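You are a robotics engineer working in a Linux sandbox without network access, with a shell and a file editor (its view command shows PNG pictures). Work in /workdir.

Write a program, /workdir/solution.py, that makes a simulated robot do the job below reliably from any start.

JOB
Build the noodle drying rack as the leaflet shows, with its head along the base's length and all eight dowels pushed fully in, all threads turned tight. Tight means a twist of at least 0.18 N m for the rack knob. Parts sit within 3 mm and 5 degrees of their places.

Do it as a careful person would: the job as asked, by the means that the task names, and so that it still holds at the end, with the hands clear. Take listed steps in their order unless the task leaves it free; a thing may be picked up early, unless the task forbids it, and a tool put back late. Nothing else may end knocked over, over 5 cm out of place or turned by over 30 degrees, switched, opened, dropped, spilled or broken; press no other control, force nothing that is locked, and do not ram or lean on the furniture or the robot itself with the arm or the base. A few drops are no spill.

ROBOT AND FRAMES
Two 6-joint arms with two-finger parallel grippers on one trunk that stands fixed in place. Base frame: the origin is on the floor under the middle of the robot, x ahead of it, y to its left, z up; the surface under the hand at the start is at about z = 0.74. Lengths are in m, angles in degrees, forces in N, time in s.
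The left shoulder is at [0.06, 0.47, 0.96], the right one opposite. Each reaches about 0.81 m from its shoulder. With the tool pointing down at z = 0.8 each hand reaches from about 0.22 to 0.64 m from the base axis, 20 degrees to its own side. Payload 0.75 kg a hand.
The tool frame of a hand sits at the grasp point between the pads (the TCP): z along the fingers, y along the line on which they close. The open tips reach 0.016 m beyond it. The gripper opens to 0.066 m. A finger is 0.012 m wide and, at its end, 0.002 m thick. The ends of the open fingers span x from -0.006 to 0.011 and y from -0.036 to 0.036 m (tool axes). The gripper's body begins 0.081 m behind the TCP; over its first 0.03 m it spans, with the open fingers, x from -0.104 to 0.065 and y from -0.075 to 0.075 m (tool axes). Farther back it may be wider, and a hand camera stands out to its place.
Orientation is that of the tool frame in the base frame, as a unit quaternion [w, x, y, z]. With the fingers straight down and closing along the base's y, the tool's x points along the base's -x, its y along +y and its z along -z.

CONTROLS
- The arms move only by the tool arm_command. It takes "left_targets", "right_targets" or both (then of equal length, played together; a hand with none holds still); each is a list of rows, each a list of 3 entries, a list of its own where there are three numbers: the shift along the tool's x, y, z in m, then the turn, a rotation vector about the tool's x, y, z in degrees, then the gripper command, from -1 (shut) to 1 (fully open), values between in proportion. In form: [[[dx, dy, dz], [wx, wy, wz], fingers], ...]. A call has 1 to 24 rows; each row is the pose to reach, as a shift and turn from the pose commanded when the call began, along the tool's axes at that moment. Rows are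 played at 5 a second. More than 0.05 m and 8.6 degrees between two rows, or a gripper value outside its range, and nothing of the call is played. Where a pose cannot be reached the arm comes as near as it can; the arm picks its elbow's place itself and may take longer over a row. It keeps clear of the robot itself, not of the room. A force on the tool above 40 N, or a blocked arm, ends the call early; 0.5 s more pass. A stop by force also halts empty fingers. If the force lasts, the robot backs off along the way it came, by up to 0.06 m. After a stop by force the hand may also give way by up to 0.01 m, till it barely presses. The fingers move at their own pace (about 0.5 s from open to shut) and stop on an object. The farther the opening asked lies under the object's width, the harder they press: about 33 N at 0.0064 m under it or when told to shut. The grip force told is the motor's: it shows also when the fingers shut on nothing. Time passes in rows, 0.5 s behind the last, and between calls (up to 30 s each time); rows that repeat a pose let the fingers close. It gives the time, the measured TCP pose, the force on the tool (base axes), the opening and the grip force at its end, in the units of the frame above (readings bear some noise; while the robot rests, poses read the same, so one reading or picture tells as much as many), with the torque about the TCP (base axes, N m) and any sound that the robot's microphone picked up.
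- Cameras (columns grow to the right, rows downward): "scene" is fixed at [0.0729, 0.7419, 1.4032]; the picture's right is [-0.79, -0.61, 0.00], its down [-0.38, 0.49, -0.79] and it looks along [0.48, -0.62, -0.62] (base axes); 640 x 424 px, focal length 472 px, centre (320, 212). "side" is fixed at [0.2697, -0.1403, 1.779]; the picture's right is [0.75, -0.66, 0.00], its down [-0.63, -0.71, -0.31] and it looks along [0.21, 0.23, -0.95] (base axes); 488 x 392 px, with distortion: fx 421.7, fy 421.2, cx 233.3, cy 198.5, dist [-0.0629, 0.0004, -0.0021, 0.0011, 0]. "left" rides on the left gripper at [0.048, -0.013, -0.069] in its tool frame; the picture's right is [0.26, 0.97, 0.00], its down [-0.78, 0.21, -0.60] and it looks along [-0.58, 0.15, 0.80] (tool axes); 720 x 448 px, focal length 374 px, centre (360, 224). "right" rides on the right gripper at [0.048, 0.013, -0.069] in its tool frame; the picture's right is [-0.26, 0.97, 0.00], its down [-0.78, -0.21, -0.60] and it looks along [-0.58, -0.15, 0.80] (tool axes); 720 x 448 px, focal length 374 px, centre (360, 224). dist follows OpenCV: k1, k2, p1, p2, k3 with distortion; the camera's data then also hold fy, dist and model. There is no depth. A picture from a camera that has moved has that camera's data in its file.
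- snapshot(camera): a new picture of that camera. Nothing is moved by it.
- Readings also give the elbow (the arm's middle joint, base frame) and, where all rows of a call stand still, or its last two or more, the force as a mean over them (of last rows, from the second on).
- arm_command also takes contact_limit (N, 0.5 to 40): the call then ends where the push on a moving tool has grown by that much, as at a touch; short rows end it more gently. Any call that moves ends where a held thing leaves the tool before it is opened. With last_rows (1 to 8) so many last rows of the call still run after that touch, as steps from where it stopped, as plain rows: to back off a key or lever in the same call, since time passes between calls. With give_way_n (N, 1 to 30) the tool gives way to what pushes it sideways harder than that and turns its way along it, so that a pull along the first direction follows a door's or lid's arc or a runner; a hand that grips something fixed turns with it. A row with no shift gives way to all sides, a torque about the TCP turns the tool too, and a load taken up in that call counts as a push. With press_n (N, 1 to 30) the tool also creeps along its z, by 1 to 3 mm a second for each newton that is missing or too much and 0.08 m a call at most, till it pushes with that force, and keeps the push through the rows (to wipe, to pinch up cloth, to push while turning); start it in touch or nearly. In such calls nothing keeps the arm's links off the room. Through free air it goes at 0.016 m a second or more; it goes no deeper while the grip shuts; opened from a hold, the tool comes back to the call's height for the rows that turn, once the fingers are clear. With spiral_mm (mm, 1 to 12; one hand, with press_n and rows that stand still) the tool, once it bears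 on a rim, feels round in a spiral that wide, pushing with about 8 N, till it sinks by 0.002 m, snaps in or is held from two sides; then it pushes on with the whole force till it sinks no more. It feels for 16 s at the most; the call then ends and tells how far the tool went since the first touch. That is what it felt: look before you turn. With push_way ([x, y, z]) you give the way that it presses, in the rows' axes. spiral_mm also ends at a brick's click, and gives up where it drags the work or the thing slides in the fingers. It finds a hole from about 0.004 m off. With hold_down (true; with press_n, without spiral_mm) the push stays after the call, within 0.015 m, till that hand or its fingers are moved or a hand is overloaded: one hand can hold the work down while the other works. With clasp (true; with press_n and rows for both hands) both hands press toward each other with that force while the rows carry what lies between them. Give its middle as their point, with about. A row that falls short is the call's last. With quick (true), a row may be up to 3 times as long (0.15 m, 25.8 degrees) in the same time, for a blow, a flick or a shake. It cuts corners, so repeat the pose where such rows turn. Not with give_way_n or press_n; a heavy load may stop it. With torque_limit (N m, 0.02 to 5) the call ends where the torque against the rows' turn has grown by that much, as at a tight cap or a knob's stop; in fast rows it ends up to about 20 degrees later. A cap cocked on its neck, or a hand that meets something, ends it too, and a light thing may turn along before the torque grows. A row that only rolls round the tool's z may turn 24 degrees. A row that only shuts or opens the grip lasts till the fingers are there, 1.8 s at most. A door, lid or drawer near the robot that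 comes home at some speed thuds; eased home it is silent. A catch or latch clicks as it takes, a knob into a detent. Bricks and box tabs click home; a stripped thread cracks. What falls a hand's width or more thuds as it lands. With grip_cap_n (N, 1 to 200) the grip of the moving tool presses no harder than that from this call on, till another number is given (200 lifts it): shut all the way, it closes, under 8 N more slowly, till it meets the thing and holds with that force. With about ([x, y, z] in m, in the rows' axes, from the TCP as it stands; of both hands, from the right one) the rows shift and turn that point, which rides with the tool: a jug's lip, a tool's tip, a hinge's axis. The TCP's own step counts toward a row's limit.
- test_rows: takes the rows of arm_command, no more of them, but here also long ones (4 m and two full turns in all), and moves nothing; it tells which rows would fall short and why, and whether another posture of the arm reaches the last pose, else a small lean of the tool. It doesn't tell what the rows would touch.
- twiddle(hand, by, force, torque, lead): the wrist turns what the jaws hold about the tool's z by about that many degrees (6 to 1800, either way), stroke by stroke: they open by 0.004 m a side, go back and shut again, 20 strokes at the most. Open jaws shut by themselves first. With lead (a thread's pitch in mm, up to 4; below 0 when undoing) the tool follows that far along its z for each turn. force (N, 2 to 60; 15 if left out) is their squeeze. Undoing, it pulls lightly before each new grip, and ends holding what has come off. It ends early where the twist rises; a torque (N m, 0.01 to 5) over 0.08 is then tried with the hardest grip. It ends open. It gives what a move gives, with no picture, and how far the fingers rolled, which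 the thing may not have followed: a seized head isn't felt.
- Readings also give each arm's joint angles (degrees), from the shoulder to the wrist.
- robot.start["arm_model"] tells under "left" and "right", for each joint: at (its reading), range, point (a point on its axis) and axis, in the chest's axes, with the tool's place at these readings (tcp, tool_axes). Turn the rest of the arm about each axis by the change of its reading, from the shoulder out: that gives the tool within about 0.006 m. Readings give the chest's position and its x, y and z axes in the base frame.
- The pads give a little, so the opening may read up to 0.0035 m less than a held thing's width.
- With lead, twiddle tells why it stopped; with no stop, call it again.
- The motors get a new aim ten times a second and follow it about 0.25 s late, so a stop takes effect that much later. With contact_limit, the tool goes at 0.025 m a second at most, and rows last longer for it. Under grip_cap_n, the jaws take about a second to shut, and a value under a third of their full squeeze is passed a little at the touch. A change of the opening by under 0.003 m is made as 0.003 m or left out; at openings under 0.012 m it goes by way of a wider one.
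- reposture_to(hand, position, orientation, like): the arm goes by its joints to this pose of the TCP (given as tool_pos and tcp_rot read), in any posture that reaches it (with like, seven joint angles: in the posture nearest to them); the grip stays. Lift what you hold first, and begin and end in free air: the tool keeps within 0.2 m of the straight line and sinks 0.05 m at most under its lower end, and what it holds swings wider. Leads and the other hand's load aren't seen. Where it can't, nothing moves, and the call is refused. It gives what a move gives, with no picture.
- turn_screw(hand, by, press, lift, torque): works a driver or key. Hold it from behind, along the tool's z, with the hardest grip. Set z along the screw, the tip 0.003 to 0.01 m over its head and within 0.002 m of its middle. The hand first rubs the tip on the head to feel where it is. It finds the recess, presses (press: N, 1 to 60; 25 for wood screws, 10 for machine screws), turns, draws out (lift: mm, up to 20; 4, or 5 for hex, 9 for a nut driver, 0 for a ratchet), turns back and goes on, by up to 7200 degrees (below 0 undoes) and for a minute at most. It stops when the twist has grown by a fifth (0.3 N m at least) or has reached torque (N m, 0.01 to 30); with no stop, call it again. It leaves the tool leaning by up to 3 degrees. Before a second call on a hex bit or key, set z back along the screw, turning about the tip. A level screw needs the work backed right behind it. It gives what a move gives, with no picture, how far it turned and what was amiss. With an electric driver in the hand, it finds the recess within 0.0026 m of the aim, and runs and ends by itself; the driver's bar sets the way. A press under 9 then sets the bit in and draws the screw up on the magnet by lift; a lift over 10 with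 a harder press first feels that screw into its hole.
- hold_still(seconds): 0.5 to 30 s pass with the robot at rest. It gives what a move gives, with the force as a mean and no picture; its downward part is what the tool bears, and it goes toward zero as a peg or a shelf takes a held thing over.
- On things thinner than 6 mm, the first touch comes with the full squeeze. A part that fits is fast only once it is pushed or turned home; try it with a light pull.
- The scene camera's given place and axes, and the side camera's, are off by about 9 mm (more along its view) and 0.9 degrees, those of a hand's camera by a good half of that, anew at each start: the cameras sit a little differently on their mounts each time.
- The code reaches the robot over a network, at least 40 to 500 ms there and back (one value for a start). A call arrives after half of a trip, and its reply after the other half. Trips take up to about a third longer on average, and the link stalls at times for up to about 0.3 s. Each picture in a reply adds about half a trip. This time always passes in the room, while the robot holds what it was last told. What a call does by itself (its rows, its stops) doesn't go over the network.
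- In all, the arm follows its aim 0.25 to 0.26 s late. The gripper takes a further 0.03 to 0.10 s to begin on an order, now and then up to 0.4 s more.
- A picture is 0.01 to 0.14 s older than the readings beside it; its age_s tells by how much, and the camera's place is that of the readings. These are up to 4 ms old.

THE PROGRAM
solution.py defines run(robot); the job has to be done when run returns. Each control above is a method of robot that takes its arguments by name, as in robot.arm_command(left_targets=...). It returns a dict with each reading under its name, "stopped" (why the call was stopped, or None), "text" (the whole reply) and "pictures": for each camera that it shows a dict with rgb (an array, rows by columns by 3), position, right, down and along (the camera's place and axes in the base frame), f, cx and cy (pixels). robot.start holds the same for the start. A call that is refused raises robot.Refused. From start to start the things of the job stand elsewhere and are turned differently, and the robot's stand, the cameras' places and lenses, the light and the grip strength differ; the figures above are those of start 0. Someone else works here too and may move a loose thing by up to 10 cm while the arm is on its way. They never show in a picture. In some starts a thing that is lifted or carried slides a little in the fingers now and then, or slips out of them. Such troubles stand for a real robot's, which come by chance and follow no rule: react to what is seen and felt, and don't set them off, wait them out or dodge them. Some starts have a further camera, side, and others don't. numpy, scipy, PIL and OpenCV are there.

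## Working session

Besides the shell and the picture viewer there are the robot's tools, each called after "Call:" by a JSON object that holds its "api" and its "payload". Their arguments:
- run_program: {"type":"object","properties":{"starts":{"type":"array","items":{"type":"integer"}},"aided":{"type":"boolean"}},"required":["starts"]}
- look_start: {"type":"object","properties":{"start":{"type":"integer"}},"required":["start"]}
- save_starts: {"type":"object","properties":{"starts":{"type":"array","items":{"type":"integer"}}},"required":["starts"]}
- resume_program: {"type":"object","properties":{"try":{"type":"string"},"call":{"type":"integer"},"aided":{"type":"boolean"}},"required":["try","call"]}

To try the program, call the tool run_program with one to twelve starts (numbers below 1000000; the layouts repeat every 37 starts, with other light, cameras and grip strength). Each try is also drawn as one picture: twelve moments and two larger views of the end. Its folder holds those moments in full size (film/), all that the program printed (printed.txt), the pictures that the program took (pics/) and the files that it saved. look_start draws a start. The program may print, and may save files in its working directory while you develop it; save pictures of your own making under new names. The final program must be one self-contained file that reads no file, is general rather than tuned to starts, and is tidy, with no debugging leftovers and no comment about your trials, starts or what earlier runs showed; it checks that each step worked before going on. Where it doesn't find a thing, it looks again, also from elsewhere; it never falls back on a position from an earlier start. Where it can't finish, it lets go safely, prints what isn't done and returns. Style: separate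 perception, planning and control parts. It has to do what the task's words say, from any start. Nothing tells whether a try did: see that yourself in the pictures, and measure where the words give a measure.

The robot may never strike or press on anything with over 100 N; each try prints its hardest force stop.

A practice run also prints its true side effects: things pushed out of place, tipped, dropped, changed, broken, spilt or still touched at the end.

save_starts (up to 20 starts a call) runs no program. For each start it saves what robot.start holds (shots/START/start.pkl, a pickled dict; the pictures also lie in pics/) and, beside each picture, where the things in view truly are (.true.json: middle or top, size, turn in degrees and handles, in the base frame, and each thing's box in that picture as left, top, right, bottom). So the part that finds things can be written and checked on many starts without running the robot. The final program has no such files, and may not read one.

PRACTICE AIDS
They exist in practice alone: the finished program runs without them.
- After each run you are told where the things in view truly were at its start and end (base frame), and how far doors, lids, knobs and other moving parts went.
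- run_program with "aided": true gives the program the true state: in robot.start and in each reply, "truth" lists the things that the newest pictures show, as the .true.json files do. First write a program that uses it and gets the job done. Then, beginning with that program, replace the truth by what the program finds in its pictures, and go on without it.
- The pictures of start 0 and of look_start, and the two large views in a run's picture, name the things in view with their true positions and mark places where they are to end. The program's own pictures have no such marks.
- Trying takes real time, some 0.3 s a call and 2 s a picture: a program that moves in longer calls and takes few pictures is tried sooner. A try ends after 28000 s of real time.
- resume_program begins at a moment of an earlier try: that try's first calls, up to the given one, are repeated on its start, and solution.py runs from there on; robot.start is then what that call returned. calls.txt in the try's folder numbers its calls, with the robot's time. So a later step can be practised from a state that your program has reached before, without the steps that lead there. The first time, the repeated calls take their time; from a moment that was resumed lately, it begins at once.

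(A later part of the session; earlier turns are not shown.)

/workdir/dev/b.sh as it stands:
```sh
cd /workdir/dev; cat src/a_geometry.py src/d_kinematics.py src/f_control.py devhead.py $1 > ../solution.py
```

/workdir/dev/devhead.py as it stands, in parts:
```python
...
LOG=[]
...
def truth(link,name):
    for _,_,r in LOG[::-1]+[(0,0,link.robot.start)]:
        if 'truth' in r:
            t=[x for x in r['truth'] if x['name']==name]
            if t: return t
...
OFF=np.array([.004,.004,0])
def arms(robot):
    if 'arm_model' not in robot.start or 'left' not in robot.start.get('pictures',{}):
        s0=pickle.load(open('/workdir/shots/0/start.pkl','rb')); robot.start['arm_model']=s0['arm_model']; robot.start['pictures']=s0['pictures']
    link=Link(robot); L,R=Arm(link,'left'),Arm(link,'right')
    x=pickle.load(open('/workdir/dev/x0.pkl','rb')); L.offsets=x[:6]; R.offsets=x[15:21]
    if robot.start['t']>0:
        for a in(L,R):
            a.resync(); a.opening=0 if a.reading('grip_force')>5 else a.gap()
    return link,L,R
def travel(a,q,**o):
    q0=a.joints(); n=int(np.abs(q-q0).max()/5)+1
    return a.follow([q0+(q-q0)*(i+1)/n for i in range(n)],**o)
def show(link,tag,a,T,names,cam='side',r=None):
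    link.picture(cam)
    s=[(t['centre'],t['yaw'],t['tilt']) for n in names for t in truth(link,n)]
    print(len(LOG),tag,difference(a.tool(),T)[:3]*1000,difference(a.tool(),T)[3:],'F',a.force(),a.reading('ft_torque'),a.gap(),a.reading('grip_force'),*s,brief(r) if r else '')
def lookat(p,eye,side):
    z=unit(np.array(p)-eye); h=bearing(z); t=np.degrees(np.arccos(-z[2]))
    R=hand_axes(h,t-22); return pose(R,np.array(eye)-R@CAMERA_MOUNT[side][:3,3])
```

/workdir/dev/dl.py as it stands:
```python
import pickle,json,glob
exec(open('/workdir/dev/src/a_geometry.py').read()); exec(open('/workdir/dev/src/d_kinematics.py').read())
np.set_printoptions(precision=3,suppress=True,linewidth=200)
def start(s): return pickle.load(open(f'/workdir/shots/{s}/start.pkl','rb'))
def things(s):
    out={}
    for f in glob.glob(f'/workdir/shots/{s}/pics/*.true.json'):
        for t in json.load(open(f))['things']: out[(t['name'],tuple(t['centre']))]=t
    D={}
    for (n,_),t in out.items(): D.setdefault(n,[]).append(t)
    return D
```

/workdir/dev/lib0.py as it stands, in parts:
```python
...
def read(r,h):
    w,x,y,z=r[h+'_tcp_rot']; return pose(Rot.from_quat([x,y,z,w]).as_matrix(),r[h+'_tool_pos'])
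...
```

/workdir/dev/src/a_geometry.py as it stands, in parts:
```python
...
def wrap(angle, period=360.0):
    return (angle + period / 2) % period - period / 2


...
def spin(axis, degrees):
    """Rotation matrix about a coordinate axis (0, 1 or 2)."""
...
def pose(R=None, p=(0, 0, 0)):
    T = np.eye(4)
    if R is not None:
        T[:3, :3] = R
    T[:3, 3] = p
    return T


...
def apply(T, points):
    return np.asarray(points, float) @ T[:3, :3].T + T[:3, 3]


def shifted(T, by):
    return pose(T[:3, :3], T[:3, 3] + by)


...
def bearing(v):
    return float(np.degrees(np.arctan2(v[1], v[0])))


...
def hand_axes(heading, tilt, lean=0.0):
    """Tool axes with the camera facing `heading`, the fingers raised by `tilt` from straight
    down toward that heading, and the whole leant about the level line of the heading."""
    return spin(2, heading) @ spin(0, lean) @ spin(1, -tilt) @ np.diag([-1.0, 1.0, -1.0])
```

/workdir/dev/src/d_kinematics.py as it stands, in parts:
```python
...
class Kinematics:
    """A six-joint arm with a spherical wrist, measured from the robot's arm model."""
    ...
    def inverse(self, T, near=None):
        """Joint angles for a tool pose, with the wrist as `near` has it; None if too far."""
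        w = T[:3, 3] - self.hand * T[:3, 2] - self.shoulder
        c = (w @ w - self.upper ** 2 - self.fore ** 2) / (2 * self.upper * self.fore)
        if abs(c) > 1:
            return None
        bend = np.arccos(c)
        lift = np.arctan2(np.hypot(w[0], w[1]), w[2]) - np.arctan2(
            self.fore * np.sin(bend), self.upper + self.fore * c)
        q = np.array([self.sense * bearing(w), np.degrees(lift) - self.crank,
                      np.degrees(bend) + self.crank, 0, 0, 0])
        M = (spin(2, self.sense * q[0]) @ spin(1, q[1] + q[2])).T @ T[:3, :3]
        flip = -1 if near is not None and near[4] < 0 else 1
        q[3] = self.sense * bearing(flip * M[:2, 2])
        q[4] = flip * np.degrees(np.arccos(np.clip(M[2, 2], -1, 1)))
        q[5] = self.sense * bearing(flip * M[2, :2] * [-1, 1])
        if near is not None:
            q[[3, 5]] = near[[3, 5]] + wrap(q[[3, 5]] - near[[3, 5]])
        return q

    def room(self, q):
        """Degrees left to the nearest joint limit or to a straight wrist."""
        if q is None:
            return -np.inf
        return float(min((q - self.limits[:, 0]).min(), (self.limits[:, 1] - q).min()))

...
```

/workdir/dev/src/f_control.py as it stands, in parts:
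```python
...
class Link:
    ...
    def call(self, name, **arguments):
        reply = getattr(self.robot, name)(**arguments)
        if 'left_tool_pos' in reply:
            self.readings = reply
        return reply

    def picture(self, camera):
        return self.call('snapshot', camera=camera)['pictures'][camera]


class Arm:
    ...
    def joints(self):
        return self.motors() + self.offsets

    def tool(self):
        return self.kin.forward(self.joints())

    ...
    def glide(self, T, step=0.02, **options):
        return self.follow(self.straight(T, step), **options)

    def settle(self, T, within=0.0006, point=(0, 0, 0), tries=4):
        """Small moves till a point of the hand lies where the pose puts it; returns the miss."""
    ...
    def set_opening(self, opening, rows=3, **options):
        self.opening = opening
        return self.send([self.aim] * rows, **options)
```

```bash
cd /workdir/dev; sed -n '22,45p' ../runs/008_start0/calls.txt | tr '\n' ';'; cat > e6.py <<'EOF'
def run(robot):
    link,L,R=arms(robot)
    P=['rack post','rack base']
    R.glide(lookat([.45,.05,.80],[.42,-.2,1.0],'right'),0.04)
    T=pose(hand_axes(-73,90),L.tool()[:3,3]); show(link,'start',L,T,P,'right')
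    for i in range(5):
        T=shifted(T,[-.012,-.016,0]); r=L.glide(T,.004,learn=False); show(link,'drag',L,T,P,'right')
    for i in range(7):
        c=apply(T,[0,0,.006]); T=pose(None,c)@pose(spin(2,10))@pose(None,-c)@T; r=L.glide(T,.008,learn=False); show(link,'turn',L,T,P,'right')
    print(L.joints())
    L.set_opening(.066); show(link,'open',L,T,P,'right')
    T=T@pose(None,[0,0,-.05]); L.glide(T); show(link,'back',L,T,P,'right')
    pickle.dump(LOG,open('log.pkl','wb'))
EOF
sh b.sh e6.py
```

```text
22 38.6 s snapshot;23 38.8 s snapshot;24 38.9 s snapshot;25 41.7 s arm_command;26 43.6 s arm_command;27 45.2 s arm_command;28 46.8 s arm_command;29 48.4 s arm_command;30 48.4 s snapshot;31 50.2 s arm_command;32 50.3 s snapshot;33 52.3 s arm_command;34 52.3 s snapshot;35 54.4 s arm_command;36 54.4 s snapshot;37 56.8 s arm_command;38 56.9 s snapshot;39 58.9 s arm_command;40 58.9 s snapshot;41 61.1 s arm_command;42 61.2 s snapshot;43 63.4 s arm_command;44 63.5 s snapshot;45 66.1 s arm_command;
```

Call:
{"api": "resume_program", "payload": {"try": "008_start0", "call": 42, "aided": true}}

```text
start 0: the program ran to its end; ended at 100 s after 30 calls; force stops 0; side effects: none; picture: runs/009_start0/film.png
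truly, at the start (base frame, m): rack base middle [0.478, 0.086, 0.757], turned -163.0 degrees; rack post middle [0.399, 0.37, 0.755], turned 90.0 degrees; rack head middle [0.366, -0.191, 0.755], turned 4.0 degrees; dowel middle [0.456, 0.342, 0.764], turned -88.0 degrees; dowel middle [0.494, 0.343, 0.764], turned -88.0 degrees; dowel middle [0.532, 0.345, 0.764], turned -88.0 degrees; dowel middle [0.57, 0.346, 0.764], turned -88.0 degrees; dowel middle [0.56, -0.248, 0.764], turned -60.0 degrees; dowel middle [0.594, -0.228, 0.764], turned -60.0 degrees; dowel middle [0.627, -0.209, 0.764], turned -60.0 degrees; dowel middle [0.66, -0.19, 0.764], turned -60.0 degrees; rack knob middle [0.314, 0.091, 0.753], turned 6.0 degrees; dowel rest middle [0.512, 0.344, 0.751], turned -88.0 degrees; dowel rest middle [0.61, -0.219, 0.751], turned -60.0 degrees
truly, at the end (base frame, m): rack base middle [0.416, 0.004, 0.757], turned -103.0 degrees; rack post middle [0.416, 0.004, 0.865], turned -12.0 degrees; rack head middle [0.366, -0.191, 0.755], turned 4.0 degrees; dowel middle [0.456, 0.342, 0.764], turned -88.0 degrees; dowel middle [0.494, 0.343, 0.764], turned -88.0 degrees; dowel middle [0.532, 0.345, 0.764], turned -88.0 degrees; dowel middle [0.57, 0.346, 0.764], turned -88.0 degrees; dowel middle [0.56, -0.248, 0.764], turned -60.0 degrees; dowel middle [0.594, -0.228, 0.764], turned -60.0 degrees; dowel middle [0.627, -0.209, 0.764], turned -60.0 degrees; dowel middle [0.66, -0.19, 0.764], turned -60.0 degrees; rack knob middle [0.308, 0.092, 0.753], turned 1.0 degrees; dowel rest middle [0.61, -0.219, 0.751], turned -60.0 degrees; dowel rest middle [0.512, 0.344, 0.751], turned -88.0 degrees
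0.14, 0.02, -0.03] 0.0292 32.8 ([0.479, 0.086, 0.865], -73.0, 1) ([0.478, 0.086, 0.757], -163.0, 0) 
4 drag [9.99 6.6  0.27] [ 0.23 -0.5   1.53] F [ 2.2  6.6 -0.9] [-0.16, -0.17, -0.21] 0.0292 33.3 ([0.477, 0.076, 0.865], -71.0, 1) ([0.477, 0.079, 0.757], -161.0, 0) 
6 drag [14.3   9.54  0.66] [ 0.51 -0.93  2.29] F [ 6.6  4.2 -1. ] [0.05, -0.24, 0.07] 0.0292 32.8 ([0.47, 0.063, 0.866], -71.0, 2) ([0.471, 0.066, 0.757], -161.0, 0) 
8 drag [10.04  8.1   0.43] [ 0.53 -0.85  1.71] F [ 4.   3.  -2.3] [-0.26, -0.32, -0.04] 0.0292 32.5 ([0.453, 0.047, 0.866], -72.0, 2) ([0.455, 0.049, 0.757], -162.0, 0) 
10 drag [15.65  9.93  0.2 ] [ 0.41 -0.76  2.48] F [1.2 7.5 5.1] [0.26, -0.06, 0.27] 0.0292 33.1 ([0.447, 0.033, 0.866], -71.0, 2) ([0.448, 0.036, 0.757], -161.0, 0) 
12 drag [19.36 13.89 -0.02] [ 0.3  -0.77  3.14] F [2.6 8.3 3.7] [0.02, -0.15, 0.28] 0.0292 33.0 ([0.438, 0.021, 0.866], -70.0, 2) ([0.44, 0.024, 0.757], -160.0, 0) 
14 turn [10.59  6.28 -0.18] [ 0.79 -0.92  1.43] F [2.6 5.9 1.2] [0.04, -0.19, -0.34] 0.0294 33.5 ([0.429, 0.014, 0.866], -64.0, 2) ([0.43, 0.017, 0.757], -154.0, 0) 
16 turn [ 4.28  2.72 -0.56] [ 0.29 -0.5   0.54] F [1.  3.2 0.2] [-0.02, -0.1, -0.5] 0.0297 33.0 ([0.422, 0.011, 0.865], -56.0, 0) ([0.423, 0.012, 0.757], -147.0, 0) 
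18 turn [ 1.4  -0.62 -0.81] [ 0.26 -0.49 -0.1 ] F [-4.4  4.   4.4] [-0.13, -0.12, -0.05] 0.0301 33.1 ([0.419, 0.008, 0.865], -49.0, 0) ([0.419, 0.008, 0.757], -140.0, 0) 
20 turn [ 0.25 -2.2  -1.04] [ 0.4  -0.56 -0.51] F [-2.7  3.2  2.5] [-0.07, -0.07, -0.65] 0.0306 33.2 ([0.417, 0.006, 0.865], -41.0, 0) ([0.417, 0.006, 0.757], -132.0, 0) 
22 turn [-0.11 -2.74 -1.02] [ 0.4  -0.5  -0.71] F [-1.   3.8  3.4] [-0.04, 0.15, -0.76] 0.0306 33.4 ([0.417, 0.005, 0.865], -32.0, 0) ([0.417, 0.005, 0.757], -123.0, 0) 
24 turn [-0.66 -3.   -1.04] [ 0.37 -0.39 -0.38] F [-2.2  7.3  3.2] [-0.11, -0.01, -0.75] 0.0306 33.1 ([0.416, 0.005, 0.865], -22.0, 0) ([0.416, 0.005, 0.757], -113.0, 0) 
26 turn [-0.36 -3.74 -1.4 ] [ 0.45 -0.61 -0.39] F [-2.   3.7  2.7] [-0.06, -0.11, -0.82] 0.0306 32.7 ([0.416, 0.004, 0.865], -12.0, 0) ([0.416, 0.004, 0.757], -103.0, 0) 
[ 70.68  53.5   84.44  72.34 -75.46 -40.15]
28 open [ 2.1  -0.56 -2.4 ] [ 0.55 -0.28  0.17] F [-1.1  3.4  1.1] [0.01, 0.12, -0.2] 0.0658 0.1 ([0.416, 0.004, 0.865], -12.0, 0) ([0.416, 0.004, 0.757], -103.0, 0) 
30 back [ 1.94  0.7  -8.87] [ 1.1  -0.23  0.19] F [ 1.5 -5.2 -5.2] [0.0, -0.21, 0.07] 0.0658 0.1 ([0.416, 0.004, 0.865], -12.0, 0) ([0.416, 0.004, 0.757], -103.0, 0)
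```

```bash
cd /workdir/dev; cat >> devhead.py <<'EOF'
def tpos(link,name,cam,i=0):
    link.picture(cam); t=truth(link,name)[i]; return np.array(t['centre']),t['yaw']
EOF
cat > e7.py <<'EOF'
def run(robot):
    link,L,R=arms(robot)
    P=['rack head']
    T=pose(hand_axes(94,20),np.array([.366,-.191,.760])+OFF)
    R.glide(shifted(T,[0,-.03,.12]),0.04); R.glide(shifted(T,[0,0,.04])); R.settle(shifted(T,[0,0,.04])); link.picture('right')
    R.glide(T,.005); R.settle(T); show(link,'down',R,T,P,'right'); R.set_opening(0); show(link,'shut',R,T,P,'right')
    T=shifted(T,[0,-.05,.25]); R.glide(T); show(link,'up',R,T,P,'right')
    U=pose(hand_axes(3,90),np.array([.40-.006,-.07,L.tool()[2,3]])+OFF); L.glide(U,.006,learn=False); show(link,'drag',L,U,['rack base'])
    U=pose(hand_axes(0,90),U[:3,3]); L.glide(U,.006,learn=False); show(link,'drag',L,U,['rack base'])
    L.set_opening(.066); L.glide(U@pose(None,[0,0,-.05])); q=L.joints(); q[0]-=25; travel(L,q)
    travel(L,L.kin.inverse(lookat([.40,-.07,.96],[.36,.10,1.05],'left'),np.array([0,0,0,0,30,0.])))
    c,yaw=tpos(link,'rack post','left'); print(c,yaw)
    T=pose(hand_axes(wrap(yaw,90),20),c+[0,0,.117+.015+.005+.012]+OFF); R.glide(shifted(T,[0,0,.01])); R.settle(T)
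    h,hy=tpos(link,'rack head','left'); print(h,hy); T=shifted(T,[c[0]-h[0],c[1]-h[1],0]); R.settle(T)
    P=['rack head','rack post']
    show(link,'over',R,T,P,'left'); link.picture('right')
    for i in range(9):
        T=shifted(T,[0,0,-.008]); r=R.glide(T,.004,learn=False); show(link,'in',R,T,P,'left')
    pickle.dump(LOG,open('log.pkl','wb'))
EOF
sh b.sh e7.py
```

```text
(no output)
```

Call:
{"api": "resume_program", "payload": {"try": "009_start0", "call": 68, "aided": true}}

```text
start 0: the program crashed; ended at 138 s after 25 calls; force stops 0; side effects: rack head is still touched; picture: runs/010_start0/film.png
truly, at the start (base frame, m): rack base middle [0.478, 0.086, 0.757], turned -163.0 degrees; rack post middle [0.399, 0.37, 0.755], turned 90.0 degrees; rack head middle [0.366, -0.191, 0.755], turned 4.0 degrees; dowel middle [0.456, 0.342, 0.764], turned -88.0 degrees; dowel middle [0.494, 0.343, 0.764], turned -88.0 degrees; dowel middle [0.532, 0.345, 0.764], turned -88.0 degrees; dowel middle [0.57, 0.346, 0.764], turned -88.0 degrees; dowel middle [0.56, -0.248, 0.764], turned -60.0 degrees; dowel middle [0.594, -0.228, 0.764], turned -60.0 degrees; dowel middle [0.627, -0.209, 0.764], turned -60.0 degrees; dowel middle [0.66, -0.19, 0.764], turned -60.0 degrees; rack knob middle [0.314, 0.091, 0.753], turned 6.0 degrees; dowel rest middle [0.512, 0.344, 0.751], turned -88.0 degrees; dowel rest middle [0.61, -0.219, 0.751], turned -60.0 degrees
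truly, at the end (base frame, m): rack base middle [0.54, 0.009, 0.757], turned -90.0 degrees; rack post middle [0.54, 0.009, 0.865], turned 0.0 degrees; rack head middle [0.361, -0.239, 1.004], turned 4.0 degrees; dowel middle [0.456, 0.342, 0.764], turned -88.0 degrees; dowel middle [0.494, 0.343, 0.764], turned -88.0 degrees; dowel middle [0.532, 0.345, 0.764], turned -88.0 degrees; dowel middle [0.57, 0.346, 0.764], turned -88.0 degrees; dowel middle [0.56, -0.248, 0.764], turned -60.0 degrees; dowel middle [0.594, -0.228, 0.764], turned -60.0 degrees; dowel middle [0.627, -0.209, 0.764], turned -60.0 degrees; dowel middle [0.66, -0.19, 0.764], turned -60.0 degrees; rack knob middle [0.308, 0.092, 0.753], turned 1.0 degrees; dowel rest middle [0.61, -0.219, 0.751], turned -60.0 degrees; dowel rest middle [0.512, 0.344, 0.751], turned -88.0 degrees
11 down [ 0.37 -0.29  0.04] [-0.03  0.01 -0.14] F [-4.5 -4.9  0.6] [0.07, -0.25, -0.14] 0.066 0.0 ([0.366, -0.191, 0.755], 4.0, 0) 
13 shut [ 0.81 -0.22  0.2 ] [-0.18 -0.21  0.08] F [-4.9 -3.7  0.9] [0.07, -0.22, -0.13] 0.0513 32.8 ([0.363, -0.191, 0.755], 4.0, 0) 
15 up [-1.7   0.19 -2.87] [-0.01  0.35  0.25] F [-0.8  0.6 -4.1] [-0.01, -0.22, -0.09] 0.0513 32.7 ([0.36, -0.239, 1.002], 4.0, 1) 
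17 drag [10.42 10.19 -0.18] [0.67 0.17 2.2 ] F [-4.9 24.5  7. ] [0.17, 0.1, -0.27] 0.0294 32.5 ([0.406, -0.058, 0.757], -86.0, 0) 
19 drag [10.05  9.95 -0.31] [ 0.64 -0.27  2.2 ] F [0.3 3.5 0.3] [0.21, -0.23, 0.5] 0.0292 33.4 ([0.406, -0.059, 0.757], -87.0, 0) 
[0.54 0.01 0.86] 0.0
Traceback (most recent call last):
  File "solution.py", line 384, in run
    T=pose(hand_axes(wrap(yaw,90),20),c+[0,0,.117+.015+.005+.012]+OFF); R.glide(shifted(T,[0,0,.01])); R.settle(T)
                                                                        ~~~~~~~^^^^^^^^^^^^^^^^^^^^^^
  File "solution.py", line 317, in glide
    return self.follow(self.straight(T, step), **options)
                       ~~~~~~~~~~~~~^^^^^^^^^
  File "solution.py", line 312, in straight
    q = self.solve(nudged(here, d * (i + 1) / n), q)
  File "solution.py", line 235, in solve
    raise Trouble(f'the {self.side} arm cannot reach a pose it needs')
<run_path>.Trouble: the right arm cannot reach a pose it needs
```

```bash
cd /workdir/dev; cat > e7.py <<'EOF'
def run(robot):
    link,L,R=arms(robot)
    U=L.tool()
    L.set_opening(.066); U=U@pose(None,[0,0,-.06]); L.glide(U); U=shifted(U,[0,.15,0]); L.glide(U); L.glide(shifted(U,[0,.1,.12]))
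    travel(L,L.kin.inverse(lookat([.406,-.06,.96],[.38,.11,1.0],'left'),np.array([0,0,0,0,30,0.])))
    c,yaw=tpos(link,'rack post','left'); print(c,yaw)
    T=pose(hand_axes(wrap(yaw,90),20),c+[0,0,.117+.015+.005+.012]+OFF); R.glide(shifted(T,[0,0,.01])); R.settle(T)
    h,hy=tpos(link,'rack head','left'); print(h,hy); T=shifted(T,[c[0]-h[0],c[1]-h[1],0]); R.settle(T)
    P=['rack head','rack post']
    show(link,'over',R,T,P,'left'); link.picture('right')
    for i in range(9):
        T=shifted(T,[0,0,-.008]); r=R.glide(T,.004,learn=False); show(link,'in',R,T,P,'left')
    pickle.dump(LOG,open('log.pkl','wb'))
EOF
sh b.sh e7.py
```

```text
(no output)
```

Call:
{"api": "resume_program", "payload": {"try": "010_start0", "call": 87, "aided": true}}

```text
start 0: the program ran to its end; ended at 177 s after 37 calls; force stops 0; side effects: rack head is still touched; picture: runs/011_start0/film.png
truly, at the start (base frame, m): rack base middle [0.478, 0.086, 0.757], turned -163.0 degrees; rack post middle [0.399, 0.37, 0.755], turned 90.0 degrees; rack head middle [0.366, -0.191, 0.755], turned 4.0 degrees; dowel middle [0.456, 0.342, 0.764], turned -88.0 degrees; dowel middle [0.494, 0.343, 0.764], turned -88.0 degrees; dowel middle [0.532, 0.345, 0.764], turned -88.0 degrees; dowel middle [0.57, 0.346, 0.764], turned -88.0 degrees; dowel middle [0.56, -0.248, 0.764], turned -60.0 degrees; dowel middle [0.594, -0.228, 0.764], turned -60.0 degrees; dowel middle [0.627, -0.209, 0.764], turned -60.0 degrees; dowel middle [0.66, -0.19, 0.764], turned -60.0 degrees; rack knob middle [0.314, 0.091, 0.753], turned 6.0 degrees; dowel rest middle [0.512, 0.344, 0.751], turned -88.0 degrees; dowel rest middle [0.61, -0.219, 0.751], turned -60.0 degrees
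truly, at the end (base frame, m): rack base middle [0.407, -0.059, 0.757], turned -87.0 degrees; rack post middle [0.409, -0.058, 0.865], turned 3.0 degrees; rack head middle [0.412, -0.058, 0.955], turned -87.0 degrees; dowel middle [0.456, 0.342, 0.764], turned -88.0 degrees; dowel middle [0.494, 0.343, 0.764], turned -88.0 degrees; dowel middle [0.532, 0.345, 0.764], turned -88.0 degrees; dowel middle [0.57, 0.346, 0.764], turned -88.0 degrees; dowel middle [0.56, -0.248, 0.764], turned -60.0 degrees; dowel middle [0.594, -0.228, 0.764], turned -60.0 degrees; dowel middle [0.627, -0.209, 0.764], turned -60.0 degrees; dowel middle [0.66, -0.19, 0.764], turned -60.0 degrees; rack knob middle [0.308, 0.092, 0.753], turned 1.0 degrees; dowel rest middle [0.61, -0.219, 0.751], turned -60.0 degrees; dowel rest middle [0.512, 0.344, 0.751], turned -88.0 degrees; leaflet middle [0.77, 0.232, 0.873], turned -84.0 degrees
[ 0.41 -0.06  0.86] 3.0
[ 0.4  -0.06  1.  ] -87.0
18 over [-0.83 -1.18  0.19] [-0.18  0.22 -0.14] F [-1.1 -0.9 -2.1] [-0.02, -0.07, -0.02] 0.0513 32.8 ([0.407, -0.06, 1.005], -87.0, 0) ([0.407, -0.059, 0.865], 3.0, 0) 
21 in [ 0.01 -0.34  0.51] [0.02 0.12 0.09] F [-2.3 -1.7 -2.1] [-0.09, 0.05, 0.02] 0.0513 33.2 ([0.408, -0.059, 0.997], -87.0, 1) ([0.407, -0.059, 0.865], 3.0, 0) 
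23 in [ 0.27 -0.21  2.22] [0.   0.02 0.27] F [-2.6 -4.3 -3.8] [-0.05, 0.11, -0.03] 0.0513 33.1 ([0.408, -0.059, 0.991], -87.0, 1) ([0.407, -0.059, 0.865], 3.0, 0) 
25 in [ 0.03 -0.46  2.43] [ 0.13 -0.07 -0.2 ] F [-4.2 -6.8 -4.5] [0.24, -0.1, 0.08] 0.0513 33.0 ([0.408, -0.059, 0.983], -87.0, 1) ([0.407, -0.059, 0.865], 3.0, 0) 
27 in [ 0.58 -0.14  1.88] [0.2  0.06 0.12] F [-3.2 -2.5 -3.5] [0.12, -0.15, 0.0] 0.0513 32.9 ([0.408, -0.059, 0.975], -87.0, 1) ([0.407, -0.059, 0.865], 3.0, 0) 
29 in [ 1.01 -0.46  1.5 ] [ 0.23 -0.14  0.1 ] F [4.  4.9 0.5] [-0.17, 0.25, -0.04] 0.0513 33.0 ([0.409, -0.059, 0.966], -87.0, 1) ([0.408, -0.059, 0.865], 3.0, 1) 
31 in [-0.31 -1.24  1.55] [ 0.05 -0.01  0.02] F [-2.5 -3.9 -3.6] [-0.02, 0.09, -0.06] 0.0513 32.9 ([0.407, -0.06, 0.958], -87.0, 1) ([0.407, -0.059, 0.865], 3.0, 0) 
33 in [2.42 0.93 6.68] [ 0.38 -0.69  0.24] F [1.6 2.2 5.5] [0.04, -0.01, 0.11] 0.0515 33.1 ([0.41, -0.058, 0.956], -87.0, 0) ([0.408, -0.058, 0.865], 3.0, 1) 
35 in [ 3.49  1.06 14.24] [ 1.09 -1.36  0.3 ] F [ 3.   4.2 11.1] [-0.06, -0.06, 0.1] 0.0515 32.6 ([0.411, -0.058, 0.956], -87.0, 2) ([0.409, -0.058, 0.865], 3.0, 1) 
37 in [ 3.98  0.2  21.9 ] [ 1.69 -2.03  0.35] F [-2.9 -3.3 10.6] [-0.01, -0.43, 0.09] 0.0515 33.6 ([0.412, -0.058, 0.955], -87.0, 2) ([0.409, -0.058, 0.865], 3.0, 2)
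```

```bash
cd /workdir/dev; cat > e8.py <<'EOF'
def run(robot):
    link,L,R=arms(robot)
    P=['rack head','rack post']
    T=R.tool(); R.set_opening(.066); T=shifted(T,[0,0,.07]); R.glide(T); show(link,'free',R,T,P,'left')
    L.glide(shifted(L.tool(),[0,.15,.05]))
    k=np.array([.308,.092,.757])+OFF
    T=pose(hand_axes(30,30),k); R.glide(shifted(T,[-.02,0,.3])); R.glide(shifted(T,[-.02,0,.1])); R.glide(shifted(T,[0,0,.03])); R.settle(shifted(T,[0,0,.03])); link.picture('right')
    R.glide(T,.005); R.set_opening(0); show(link,'shut',R,T,['rack knob'],'right')
    R.glide(shifted(T,[-.02,0,.1])); R.glide(shifted(T,[-.02,0,.3])); T=pose(hand_axes(30,30),[.36,-.28,.757]); R.glide(shifted(T,[0,0,.3])); R.glide(shifted(T,[0,0,.02])); R.glide(T,.005)
    R.set_opening(.066); R.glide(shifted(T,[0,0,.05])); k,_=tpos(link,'rack knob','right')
    T=pose(hand_axes(50,0),k+[0,0,.014]+OFF)@pose(None,[-.003,0,0]); R.glide(shifted(T,[0,0,.03])); R.settle(shifted(T,[0,0,.03])); link.picture('right'); R.glide(T,.005); R.settle(T); R.set_opening(0); show(link,'shut',R,T,['rack knob'],'right')
    c=np.array(truth(link,'rack post')[0]['centre'])
    T=pose(hand_axes(50,0),c+[0,0,.117+.027+.01]+OFF); R.glide(pose(T[:3,:3],[.36,-.28,1.04])); R.glide(T)
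    L.glide(lookat([.406,-.06,.98],[.38,.11,1.02],'left'))
    c,_=tpos(link,'rack post','left'); k=np.array(truth(link,'rack knob')[0]['centre']); T=shifted(R.tool(),[c[0]-k[0],c[1]-k[1],0]); T[:3,:3]=hand_axes(50,0); R.settle(T)
    P=['rack knob','rack post']
    show(link,'over',R,T,P,'left'); link.picture('right')
    for i in range(4):
        T=shifted(T,[0,0,-.005]); r=R.glide(T,.004,learn=False); show(link,'in',R,T,P,'left')
    pickle.dump(LOG,open('log.pkl','wb'))
EOF
sh b.sh e8.py
```

```text
(no output)
```

Call:
{"api": "resume_program", "payload": {"try": "011_start0", "call": 120, "aided": true}}

```text
start 0: the program crashed; ended at 172 s after 0 calls; force stops 0; side effects: rack head is still touched; picture: runs/012_start0/film.png
truly, at the start (base frame, m): rack base middle [0.478, 0.086, 0.757], turned -163.0 degrees; rack post middle [0.399, 0.37, 0.755], turned 90.0 degrees; rack head middle [0.366, -0.191, 0.755], turned 4.0 degrees; dowel middle [0.456, 0.342, 0.764], turned -88.0 degrees; dowel middle [0.494, 0.343, 0.764], turned -88.0 degrees; dowel middle [0.532, 0.345, 0.764], turned -88.0 degrees; dowel middle [0.57, 0.346, 0.764], turned -88.0 degrees; dowel middle [0.56, -0.248, 0.764], turned -60.0 degrees; dowel middle [0.594, -0.228, 0.764], turned -60.0 degrees; dowel middle [0.627, -0.209, 0.764], turned -60.0 degrees; dowel middle [0.66, -0.19, 0.764], turned -60.0 degrees; rack knob middle [0.314, 0.091, 0.753], turned 6.0 degrees; dowel rest middle [0.512, 0.344, 0.751], turned -88.0 degrees; dowel rest middle [0.61, -0.219, 0.751], turned -60.0 degrees
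truly, at the end (base frame, m): rack base middle [0.406, -0.059, 0.757], turned -87.0 degrees; rack post middle [0.407, -0.059, 0.865], turned 3.0 degrees; rack head middle [0.408, -0.058, 0.956], turned -87.0 degrees; dowel middle [0.456, 0.342, 0.764], turned -88.0 degrees; dowel middle [0.494, 0.343, 0.764], turned -88.0 degrees; dowel middle [0.532, 0.345, 0.764], turned -88.0 degrees; dowel middle [0.57, 0.346, 0.764], turned -88.0 degrees; dowel middle [0.56, -0.248, 0.764], turned -60.0 degrees; dowel middle [0.594, -0.228, 0.764], turned -60.0 degrees; dowel middle [0.627, -0.209, 0.764], turned -60.0 degrees; dowel middle [0.66, -0.19, 0.764], turned -60.0 degrees; rack knob middle [0.308, 0.092, 0.753], turned 1.0 degrees; dowel rest middle [0.61, -0.219, 0.751], turned -60.0 degrees; dowel rest middle [0.512, 0.344, 0.751], turned -88.0 degrees; leaflet middle [0.77, 0.232, 0.873], turned -84.0 degrees
Traceback (most recent call last):
  File "solution.py", line 373, in run
    link,L,R=arms(robot)
             ~~~~^^^^^^^
  File "solution.py", line 354, in arms
    link=Link(robot); L,R=Arm(link,'left'),Arm(link,'right')
                                           ~~~^^^^^^^^^^^^^^
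  File "solution.py", line 206, in __init__
    self.camera_slip = start['pictures'][side]['position'] - (self.read_pose() @ self.mount)[:3, 3]
                       ~~~~~~~~~~~~~~~~~^^^^^^
KeyError: 'right'
```

```bash
cd /workdir/dev; sed -i "s/if 'arm_model' not in robot.start or 'left' not in robot.start.get('pictures',{}):/if robot.start['t']>0:/" devhead.py; sh b.sh e8.py
```

```text
(no output)
```

Call:
{"api": "resume_program", "payload": {"try": "011_start0", "call": 120, "aided": true}}

```text
start 0: the program crashed; ended at 212 s after 19 calls; force stops 0; side effects: rack knob is still touched; picture: runs/013_start0/film.png
truly, at the start (base frame, m): rack base middle [0.478, 0.086, 0.757], turned -163.0 degrees; rack post middle [0.399, 0.37, 0.755], turned 90.0 degrees; rack head middle [0.366, -0.191, 0.755], turned 4.0 degrees; dowel middle [0.456, 0.342, 0.764], turned -88.0 degrees; dowel middle [0.494, 0.343, 0.764], turned -88.0 degrees; dowel middle [0.532, 0.345, 0.764], turned -88.0 degrees; dowel middle [0.57, 0.346, 0.764], turned -88.0 degrees; dowel middle [0.56, -0.248, 0.764], turned -60.0 degrees; dowel middle [0.594, -0.228, 0.764], turned -60.0 degrees; dowel middle [0.627, -0.209, 0.764], turned -60.0 degrees; dowel middle [0.66, -0.19, 0.764], turned -60.0 degrees; rack knob middle [0.314, 0.091, 0.753], turned 6.0 degrees; dowel rest middle [0.512, 0.344, 0.751], turned -88.0 degrees; dowel rest middle [0.61, -0.219, 0.751], turned -60.0 degrees
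truly, at the end (base frame, m): rack base middle [0.406, -0.059, 0.757], turned -87.0 degrees; rack post middle [0.407, -0.059, 0.865], turned 3.0 degrees; rack head middle [0.407, -0.059, 0.955], turned -87.0 degrees; dowel middle [0.456, 0.342, 0.764], turned -88.0 degrees; dowel middle [0.494, 0.343, 0.764], turned -88.0 degrees; dowel middle [0.532, 0.345, 0.764], turned -88.0 degrees; dowel middle [0.57, 0.346, 0.764], turned -88.0 degrees; dowel middle [0.56, -0.248, 0.764], turned -60.0 degrees; dowel middle [0.594, -0.228, 0.764], turned -60.0 degrees; dowel middle [0.627, -0.209, 0.764], turned -60.0 degrees; dowel middle [0.66, -0.19, 0.764], turned -60.0 degrees; rack knob middle [0.344, -0.284, 1.045], turned 4.0 degrees; dowel rest middle [0.512, 0.344, 0.751], turned -88.0 degrees; leaflet middle [0.77, 0.232, 0.873], turned -84.0 degrees; dowel rest middle [0.61, -0.219, 0.751], turned -60.0 degrees
3 free [-0.6  -0.31 -2.54] [-0.21  0.33 -0.03] F [-6.6 -9.7 -5.3] [0.24, -0.12, 0.03] 0.066 0.0 ([0.407, -0.059, 0.955], -87.0, 0) ([0.407, -0.059, 0.865], 3.0, 0) 
15 shut [1.61 3.66 3.8 ] [ 0.72 -0.3   0.03] F [3.5 9.4 2.4] [-0.27, 0.09, -0.1] 0.0324 32.9 ([0.304, 0.097, 0.753], 4.0, 1) 
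Traceback (most recent call last):
  File "solution.py", line 380, in run
    R.glide(shifted(T,[-.02,0,.1])); R.glide(shifted(T,[-.02,0,.3])); T=pose(hand_axes(30,30),[.36,-.28,.757]); R.glide(shifted(T,[0,0,.3])); R.glide(shifted(T,[0,0,.02])); R.glide(T,.005)
                                                                                                                                              ~~~~~~~^^^^^^^^^^^^^^^^^^^^^^
  File "solution.py", line 317, in glide
    return self.follow(self.straight(T, step), **options)
                       ~~~~~~~~~~~~~^^^^^^^^^
  File "solution.py", line 312, in straight
    q = self.solve(nudged(here, d * (i + 1) / n), q)
  File "solution.py", line 235, in solve
    raise Trouble(f'the {self.side} arm cannot reach a pose it needs')
<run_path>.Trouble: the right arm cannot reach a pose it needs
```

```bash
cd /workdir/dev; tail -1 ../runs/013_start0/calls.txt; python3 - <<'EOF'
s=open('e8.py').read().split('\n')
s=s[:2]+["    T=pose(hand_axes(30,30),[.40,-.28,.7605]); R.glide(shifted(T,[0,0,.02])); R.glide(T,.005)"]+s[9:]
open('e8.py','w').write('\n'.join(s).replace('[.36,-.28,1.04]','[.40,-.28,1.04]'))
EOF
sed -n 1,6p e8.py; sh b.sh e8.py
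```

```text
139 212.3 s arm_command
def run(robot):
    link,L,R=arms(robot)
    T=pose(hand_axes(30,30),[.40,-.28,.7605]); R.glide(shifted(T,[0,0,.02])); R.glide(T,.005)
    R.set_opening(.066); R.glide(shifted(T,[0,0,.05])); k,_=tpos(link,'rack knob','right')
    T=pose(hand_axes(50,0),k+[0,0,.014]+OFF)@pose(None,[-.003,0,0]); R.glide(shifted(T,[0,0,.03])); R.settle(shifted(T,[0,0,.03])); link.picture('right'); R.glide(T,.005); R.settle(T); R.set_opening(0); show(link,'shut',R,T,['rack knob'],'right')
    c=np.array(truth(link,'rack post')[0]['centre'])
```

Call:
{"api": "resume_program", "payload": {"try": "013_start0", "call": 139, "aided": true}}

```text
start 0: the program crashed; ended at 212 s after 0 calls; force stops 0; side effects: rack knob is still touched; picture: runs/014_start0/film.png
truly, at the start (base frame, m): rack base middle [0.478, 0.086, 0.757], turned -163.0 degrees; rack post middle [0.399, 0.37, 0.755], turned 90.0 degrees; rack head middle [0.366, -0.191, 0.755], turned 4.0 degrees; dowel middle [0.456, 0.342, 0.764], turned -88.0 degrees; dowel middle [0.494, 0.343, 0.764], turned -88.0 degrees; dowel middle [0.532, 0.345, 0.764], turned -88.0 degrees; dowel middle [0.57, 0.346, 0.764], turned -88.0 degrees; dowel middle [0.56, -0.248, 0.764], turned -60.0 degrees; dowel middle [0.594, -0.228, 0.764], turned -60.0 degrees; dowel middle [0.627, -0.209, 0.764], turned -60.0 degrees; dowel middle [0.66, -0.19, 0.764], turned -60.0 degrees; rack knob middle [0.314, 0.091, 0.753], turned 6.0 degrees; dowel rest middle [0.512, 0.344, 0.751], turned -88.0 degrees; dowel rest middle [0.61, -0.219, 0.751], turned -60.0 degrees
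truly, at the end (base frame, m): rack base middle [0.406, -0.059, 0.757], turned -87.0 degrees; rack post middle [0.407, -0.059, 0.865], turned 3.0 degrees; rack head middle [0.407, -0.059, 0.955], turned -87.0 degrees; dowel middle [0.456, 0.342, 0.764], turned -88.0 degrees; dowel middle [0.494, 0.343, 0.764], turned -88.0 degrees; dowel middle [0.532, 0.345, 0.764], turned -88.0 degrees; dowel middle [0.57, 0.346, 0.764], turned -88.0 degrees; dowel middle [0.56, -0.248, 0.764], turned -60.0 degrees; dowel middle [0.594, -0.228, 0.764], turned -60.0 degrees; dowel middle [0.627, -0.209, 0.764], turned -60.0 degrees; dowel middle [0.66, -0.19, 0.764], turned -60.0 degrees; rack knob middle [0.344, -0.284, 1.045], turned 4.0 degrees; dowel rest middle [0.512, 0.344, 0.751], turned -88.0 degrees; leaflet middle [0.77, 0.232, 0.873], turned -84.0 degrees; dowel rest middle [0.61, -0.219, 0.751], turned -60.0 degrees
Traceback (most recent call last):
  File "solution.py", line 374, in run
    T=pose(hand_axes(30,30),[.40,-.28,.7605]); R.glide(shifted(T,[0,0,.02])); R.glide(T,.005)
                                               ~~~~~~~^^^^^^^^^^^^^^^^^^^^^^
  File "solution.py", line 317, in glide
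    return self.follow(self.straight(T, step), **options)
                       ~~~~~~~~~~~~~^^^^^^^^^
  File "solution.py", line 312, in straight
    q = self.solve(nudged(here, d * (i + 1) / n), q)
  File "solution.py", line 235, in solve
    raise Trouble(f'the {self.side} arm cannot reach a pose it needs')
<run_path>.Trouble: the right arm cannot reach a pose it needs
```

```bash
cd /workdir/dev; python3 - <<'EOF'
s=open('src/d_kinematics.py').read()
a=s.index("        flip = -1 if near"); b=s.index("    def room")
s=s[:a]+'''        q[3] = self.sense * bearing(M[:2, 2])
        q[4] = np.degrees(np.arccos(np.clip(M[2, 2], -1, 1)))
        q[5] = self.sense * bearing(M[2, :2] * [-1, 1])
        if near is None:
            return q
        both = np.array([q, q * [1, 1, 1, 1, -1, 1] + [0, 0, 0, 180, 0, 180]])
        both[:, [3, 5]] = near[[3, 5]] + wrap(both[:, [3, 5]] - near[[3, 5]])
        return both[np.abs(both - near).sum(1).argmin()]

'''+s[b:]
open('src/d_kinematics.py','w').write(s)
EOF
python3 - <<'EOF'
import sys; sys.path.insert(0,'/workdir/dev')
from dl import *
k=Kinematics(start(0),'right')
for z in(1.05,.95,.85,.78): print(k.inverse(pose(hand_axes(30,30),[.38,-.28,z]),np.array([0,0,0,0,30,0.])))
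EOF
sh b.sh e8.py
```

```text
[ 30.949 -15.907 113.907  -0.602  52.005   1.193]
[ 30.949  -9.688 128.078  -0.905  31.616   1.593]
[ 30.949   4.236 136.318  -2.888   9.461   3.671]
[ 30.949  18.02  137.831   4.647  -5.867  -3.801]
```

Call:
{"api": "resume_program", "payload": {"try": "013_start0", "call": 139, "aided": true}}

```text
start 0: the program ran to its end; ended at 269 s after 36 calls; force stops 0; side effects: rack knob is still touched; picture: runs/015_start0/film.png
truly, at the start (base frame, m): rack base middle [0.478, 0.086, 0.757], turned -163.0 degrees; rack post middle [0.399, 0.37, 0.755], turned 90.0 degrees; rack head middle [0.366, -0.191, 0.755], turned 4.0 degrees; dowel middle [0.456, 0.342, 0.764], turned -88.0 degrees; dowel middle [0.494, 0.343, 0.764], turned -88.0 degrees; dowel middle [0.532, 0.345, 0.764], turned -88.0 degrees; dowel middle [0.57, 0.346, 0.764], turned -88.0 degrees; dowel middle [0.56, -0.248, 0.764], turned -60.0 degrees; dowel middle [0.594, -0.228, 0.764], turned -60.0 degrees; dowel middle [0.627, -0.209, 0.764], turned -60.0 degrees; dowel middle [0.66, -0.19, 0.764], turned -60.0 degrees; rack knob middle [0.314, 0.091, 0.753], turned 6.0 degrees; dowel rest middle [0.512, 0.344, 0.751], turned -88.0 degrees; dowel rest middle [0.61, -0.219, 0.751], turned -60.0 degrees
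truly, at the end (base frame, m): rack base middle [0.406, -0.059, 0.757], turned -87.0 degrees; rack post middle [0.407, -0.059, 0.865], turned 3.0 degrees; rack head middle [0.407, -0.059, 0.955], turned -87.0 degrees; dowel middle [0.456, 0.342, 0.764], turned -88.0 degrees; dowel middle [0.494, 0.343, 0.764], turned -88.0 degrees; dowel middle [0.532, 0.345, 0.764], turned -88.0 degrees; dowel middle [0.57, 0.346, 0.764], turned -88.0 degrees; dowel middle [0.56, -0.248, 0.764], turned -60.0 degrees; dowel middle [0.594, -0.228, 0.764], turned -60.0 degrees; dowel middle [0.627, -0.209, 0.764], turned -60.0 degrees; dowel middle [0.66, -0.19, 0.764], turned -60.0 degrees; rack knob middle [0.407, -0.059, 0.988], turned 4.0 degrees; dowel rest middle [0.61, -0.219, 0.751], turned -60.0 degrees; dowel rest middle [0.512, 0.344, 0.751], turned -88.0 degrees
18 shut [0.61 0.08 0.92] [-0.01 -0.13 -0.3 ] F [-5.  -3.9  0.4] [0.1, -0.27, 0.01] 0.0347 32.6 ([0.381, -0.283, 0.753], 4.0, 0) 
27 over [ 2.3   1.96 13.7 ] [ 1.82 -1.87  0.11] F [3.5 3.7 1. ] [-0.11, -0.04, 0.02] 0.0347 33.1 ([0.41, -0.056, 1.017], 4.0, 2) ([0.407, -0.059, 0.865], 3.0, 0) 
30 in [-0.62 -0.87 -3.23] [-0.4   0.1  -0.03] F [-6.1 -7.5 -5.6] [0.16, -0.17, -0.01] 0.0347 32.8 ([0.407, -0.059, 0.996], 4.0, 0) ([0.407, -0.059, 0.865], 3.0, 0) 
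32 in [-0.87 -0.63 -6.52] [-0.46  0.17 -0.15] F [14.3 15.3  8.6] [-0.24, 0.19, 0.01] 0.0347 33.3 ([0.407, -0.059, 0.988], 4.0, 0) ([0.407, -0.059, 0.865], 3.0, 0) 
34 in [-0.66 -0.86 -1.41] [ 0.17 -0.18  0.03] F [14.4 15.4 10. ] [-0.29, 0.1, 0.02] 0.0347 33.3 ([0.407, -0.059, 0.988], 4.0, 0) ([0.407, -0.059, 0.865], 3.0, 0) 
36 in [-0.8  -0.98  3.65] [ 0.51 -0.4  -0.04] F [-5.3 -5.6  1.9] [0.3, -0.35, -0.01] 0.0347 33.0 ([0.407, -0.059, 0.988], 4.0, 0) ([0.407, -0.059, 0.865], 3.0, 0)
```

```bash
cd /workdir/dev; cat > e9.py <<'EOF'
def run(robot):
    link,L,R=arms(robot)
    P=['rack knob','rack head','rack base']; T=R.tool(); print(R.joints())
    for i in range(5):
        r=link.call('twiddle',hand='right',by=720,force=15,torque=0.3,lead=1.0); show(link,'tw',R,T,P,'left',r); print(R.joints(),[k for k in r if not k.startswith(('left','right','chest'))])
        if 'rose' in r['text'] or 'tight' in r['text']: break
    pickle.dump(LOG,open('log.pkl','wb'))
EOF
sh b.sh e9.py
```

```text
(no output)
```

Call:
{"api": "resume_program", "payload": {"try": "015_start0", "call": 175, "aided": true}}

```text
start 0: the program ran to its end; ended at 423 s after 10 calls; force stops 0; side effects: rack knob is still touched; picture: runs/016_start0/film.png
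truly, at the start (base frame, m): rack base middle [0.478, 0.086, 0.757], turned -163.0 degrees; rack post middle [0.399, 0.37, 0.755], turned 90.0 degrees; rack head middle [0.366, -0.191, 0.755], turned 4.0 degrees; dowel middle [0.456, 0.342, 0.764], turned -88.0 degrees; dowel middle [0.494, 0.343, 0.764], turned -88.0 degrees; dowel middle [0.532, 0.345, 0.764], turned -88.0 degrees; dowel middle [0.57, 0.346, 0.764], turned -88.0 degrees; dowel middle [0.56, -0.248, 0.764], turned -60.0 degrees; dowel middle [0.594, -0.228, 0.764], turned -60.0 degrees; dowel middle [0.627, -0.209, 0.764], turned -60.0 degrees; dowel middle [0.66, -0.19, 0.764], turned -60.0 degrees; rack knob middle [0.314, 0.091, 0.753], turned 6.0 degrees; dowel rest middle [0.512, 0.344, 0.751], turned -88.0 degrees; dowel rest middle [0.61, -0.219, 0.751], turned -60.0 degrees
truly, at the end (base frame, m): rack base middle [0.407, -0.059, 0.757], turned -87.0 degrees; rack post middle [0.409, -0.06, 0.865], turned 3.0 degrees; rack head middle [0.411, -0.061, 0.955], turned -87.0 degrees; dowel middle [0.456, 0.342, 0.764], turned -88.0 degrees; dowel middle [0.494, 0.343, 0.764], turned -88.0 degrees; dowel middle [0.532, 0.345, 0.764], turned -88.0 degrees; dowel middle [0.57, 0.346, 0.764], turned -88.0 degrees; dowel middle [0.56, -0.248, 0.764], turned -60.0 degrees; dowel middle [0.594, -0.228, 0.764], turned -60.0 degrees; dowel middle [0.627, -0.209, 0.764], turned -60.0 degrees; dowel middle [0.66, -0.19, 0.764], turned -60.0 degrees; rack knob middle [0.412, -0.061, 0.988], turned 140.0 degrees; dowel rest middle [0.61, -0.219, 0.751], turned -60.0 degrees; dowel rest middle [0.512, 0.344, 0.751], turned -88.0 degrees
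[ 49.41  43.47  33.72   0.03 102.16  -0.55]
2 tw [  3.55  -2.32 -12.77] [  -1.63   -0.25 -173.43] F [13.1 16.6 10.1] [-0.26, 0.05, 0.03] 0.034 12.6 ([0.411, -0.061, 0.988], -159.0, 1) ([0.41, -0.061, 0.955], -87.0, 1) ([0.406, -0.059, 0.757], -87.0, 0) t=301.2 stopped=the arm has no room for the strokes fingers rolled: 163.0 | strokes: 5 | stopped: the arm has no room for the strokes
[ 48.78  46.08  31.36   0.56 104.07 172.38] ['stopped', 'text', 't', 'fingers rolled', 'strokes', 'truth', 'pictures']
4 tw [  2.45  -3.39 -13.96] [  -2.27    0.77 -173.63] F [11.9 13.4  7.6] [-0.24, 0.1, -0.01] 0.0331 12.4 ([0.412, -0.06, 0.988], -158.0, 1) ([0.411, -0.06, 0.955], -87.0, 1) ([0.407, -0.059, 0.757], -87.0, 0) t=328.4 stopped=the arm has no room for the strokes fingers rolled: 3.0 | strokes: 3 | stopped: the arm has no room for the strokes
[ 48.51  44.87  33.86   1.35 102.6  172.46] ['stopped', 'text', 't', 'fingers rolled', 'strokes', 'truth', 'pictures']
6 tw [  2.44  -4.11 -11.08] [  -2.9     1.71 -165.03] F [-2.2 -3.1  0.4] [0.18, 0.01, 0.07] 0.0352 13.2 ([0.411, -0.06, 0.988], -158.0, 1) ([0.411, -0.06, 0.955], -87.0, 1) ([0.407, -0.059, 0.757], -87.0, 0) t=356.2 stopped=the arm has no room for the strokes fingers rolled: 3.0 | strokes: 3 | stopped: the arm has no room for the strokes
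[ 48.21  44.92  33.23   2.05 103.21 163.74] ['stopped', 'text', 't', 'fingers rolled', 'strokes', 'truth', 'pictures']
8 tw [ 2.13 -5.1  -6.8 ] [  -2.83    2.07 -153.8 ] F [5.2 3.7 3.2] [-0.02, 0.12, 0.1] 0.0347 12.7 ([0.411, -0.059, 0.988], -160.0, 1) ([0.41, -0.06, 0.955], -88.0, 1) ([0.407, -0.059, 0.757], -87.0, 0) t=384.6 stopped=the arm has no room for the strokes fingers rolled: 3.0 | strokes: 3 | stopped: the arm has no room for the strokes
[ 48.13  44.94  32.36   2.15 104.07 152.49] ['stopped', 'text', 't', 'fingers rolled', 'strokes', 'truth', 'pictures']
10 tw [ 1.9  -6.18 -0.3 ] [  -3.14    1.74 -173.52] F [5.5 8.2 5.6] [-0.15, 0.0, -0.06] 0.0352 12.6 ([0.412, -0.061, 0.988], 140.0, 1) ([0.411, -0.061, 0.955], -87.0, 1) ([0.407, -0.059, 0.757], -87.0, 0) t=422.5 stopped=the arm has no room for the strokes fingers rolled: 63.0 | strokes: 4 | stopped: the arm has no room for the strokes
[ 48.04  45.09  30.8    2.24 105.4  172.19] ['stopped', 'text', 't', 'fingers rolled', 'strokes', 'truth', 'pictures']
```

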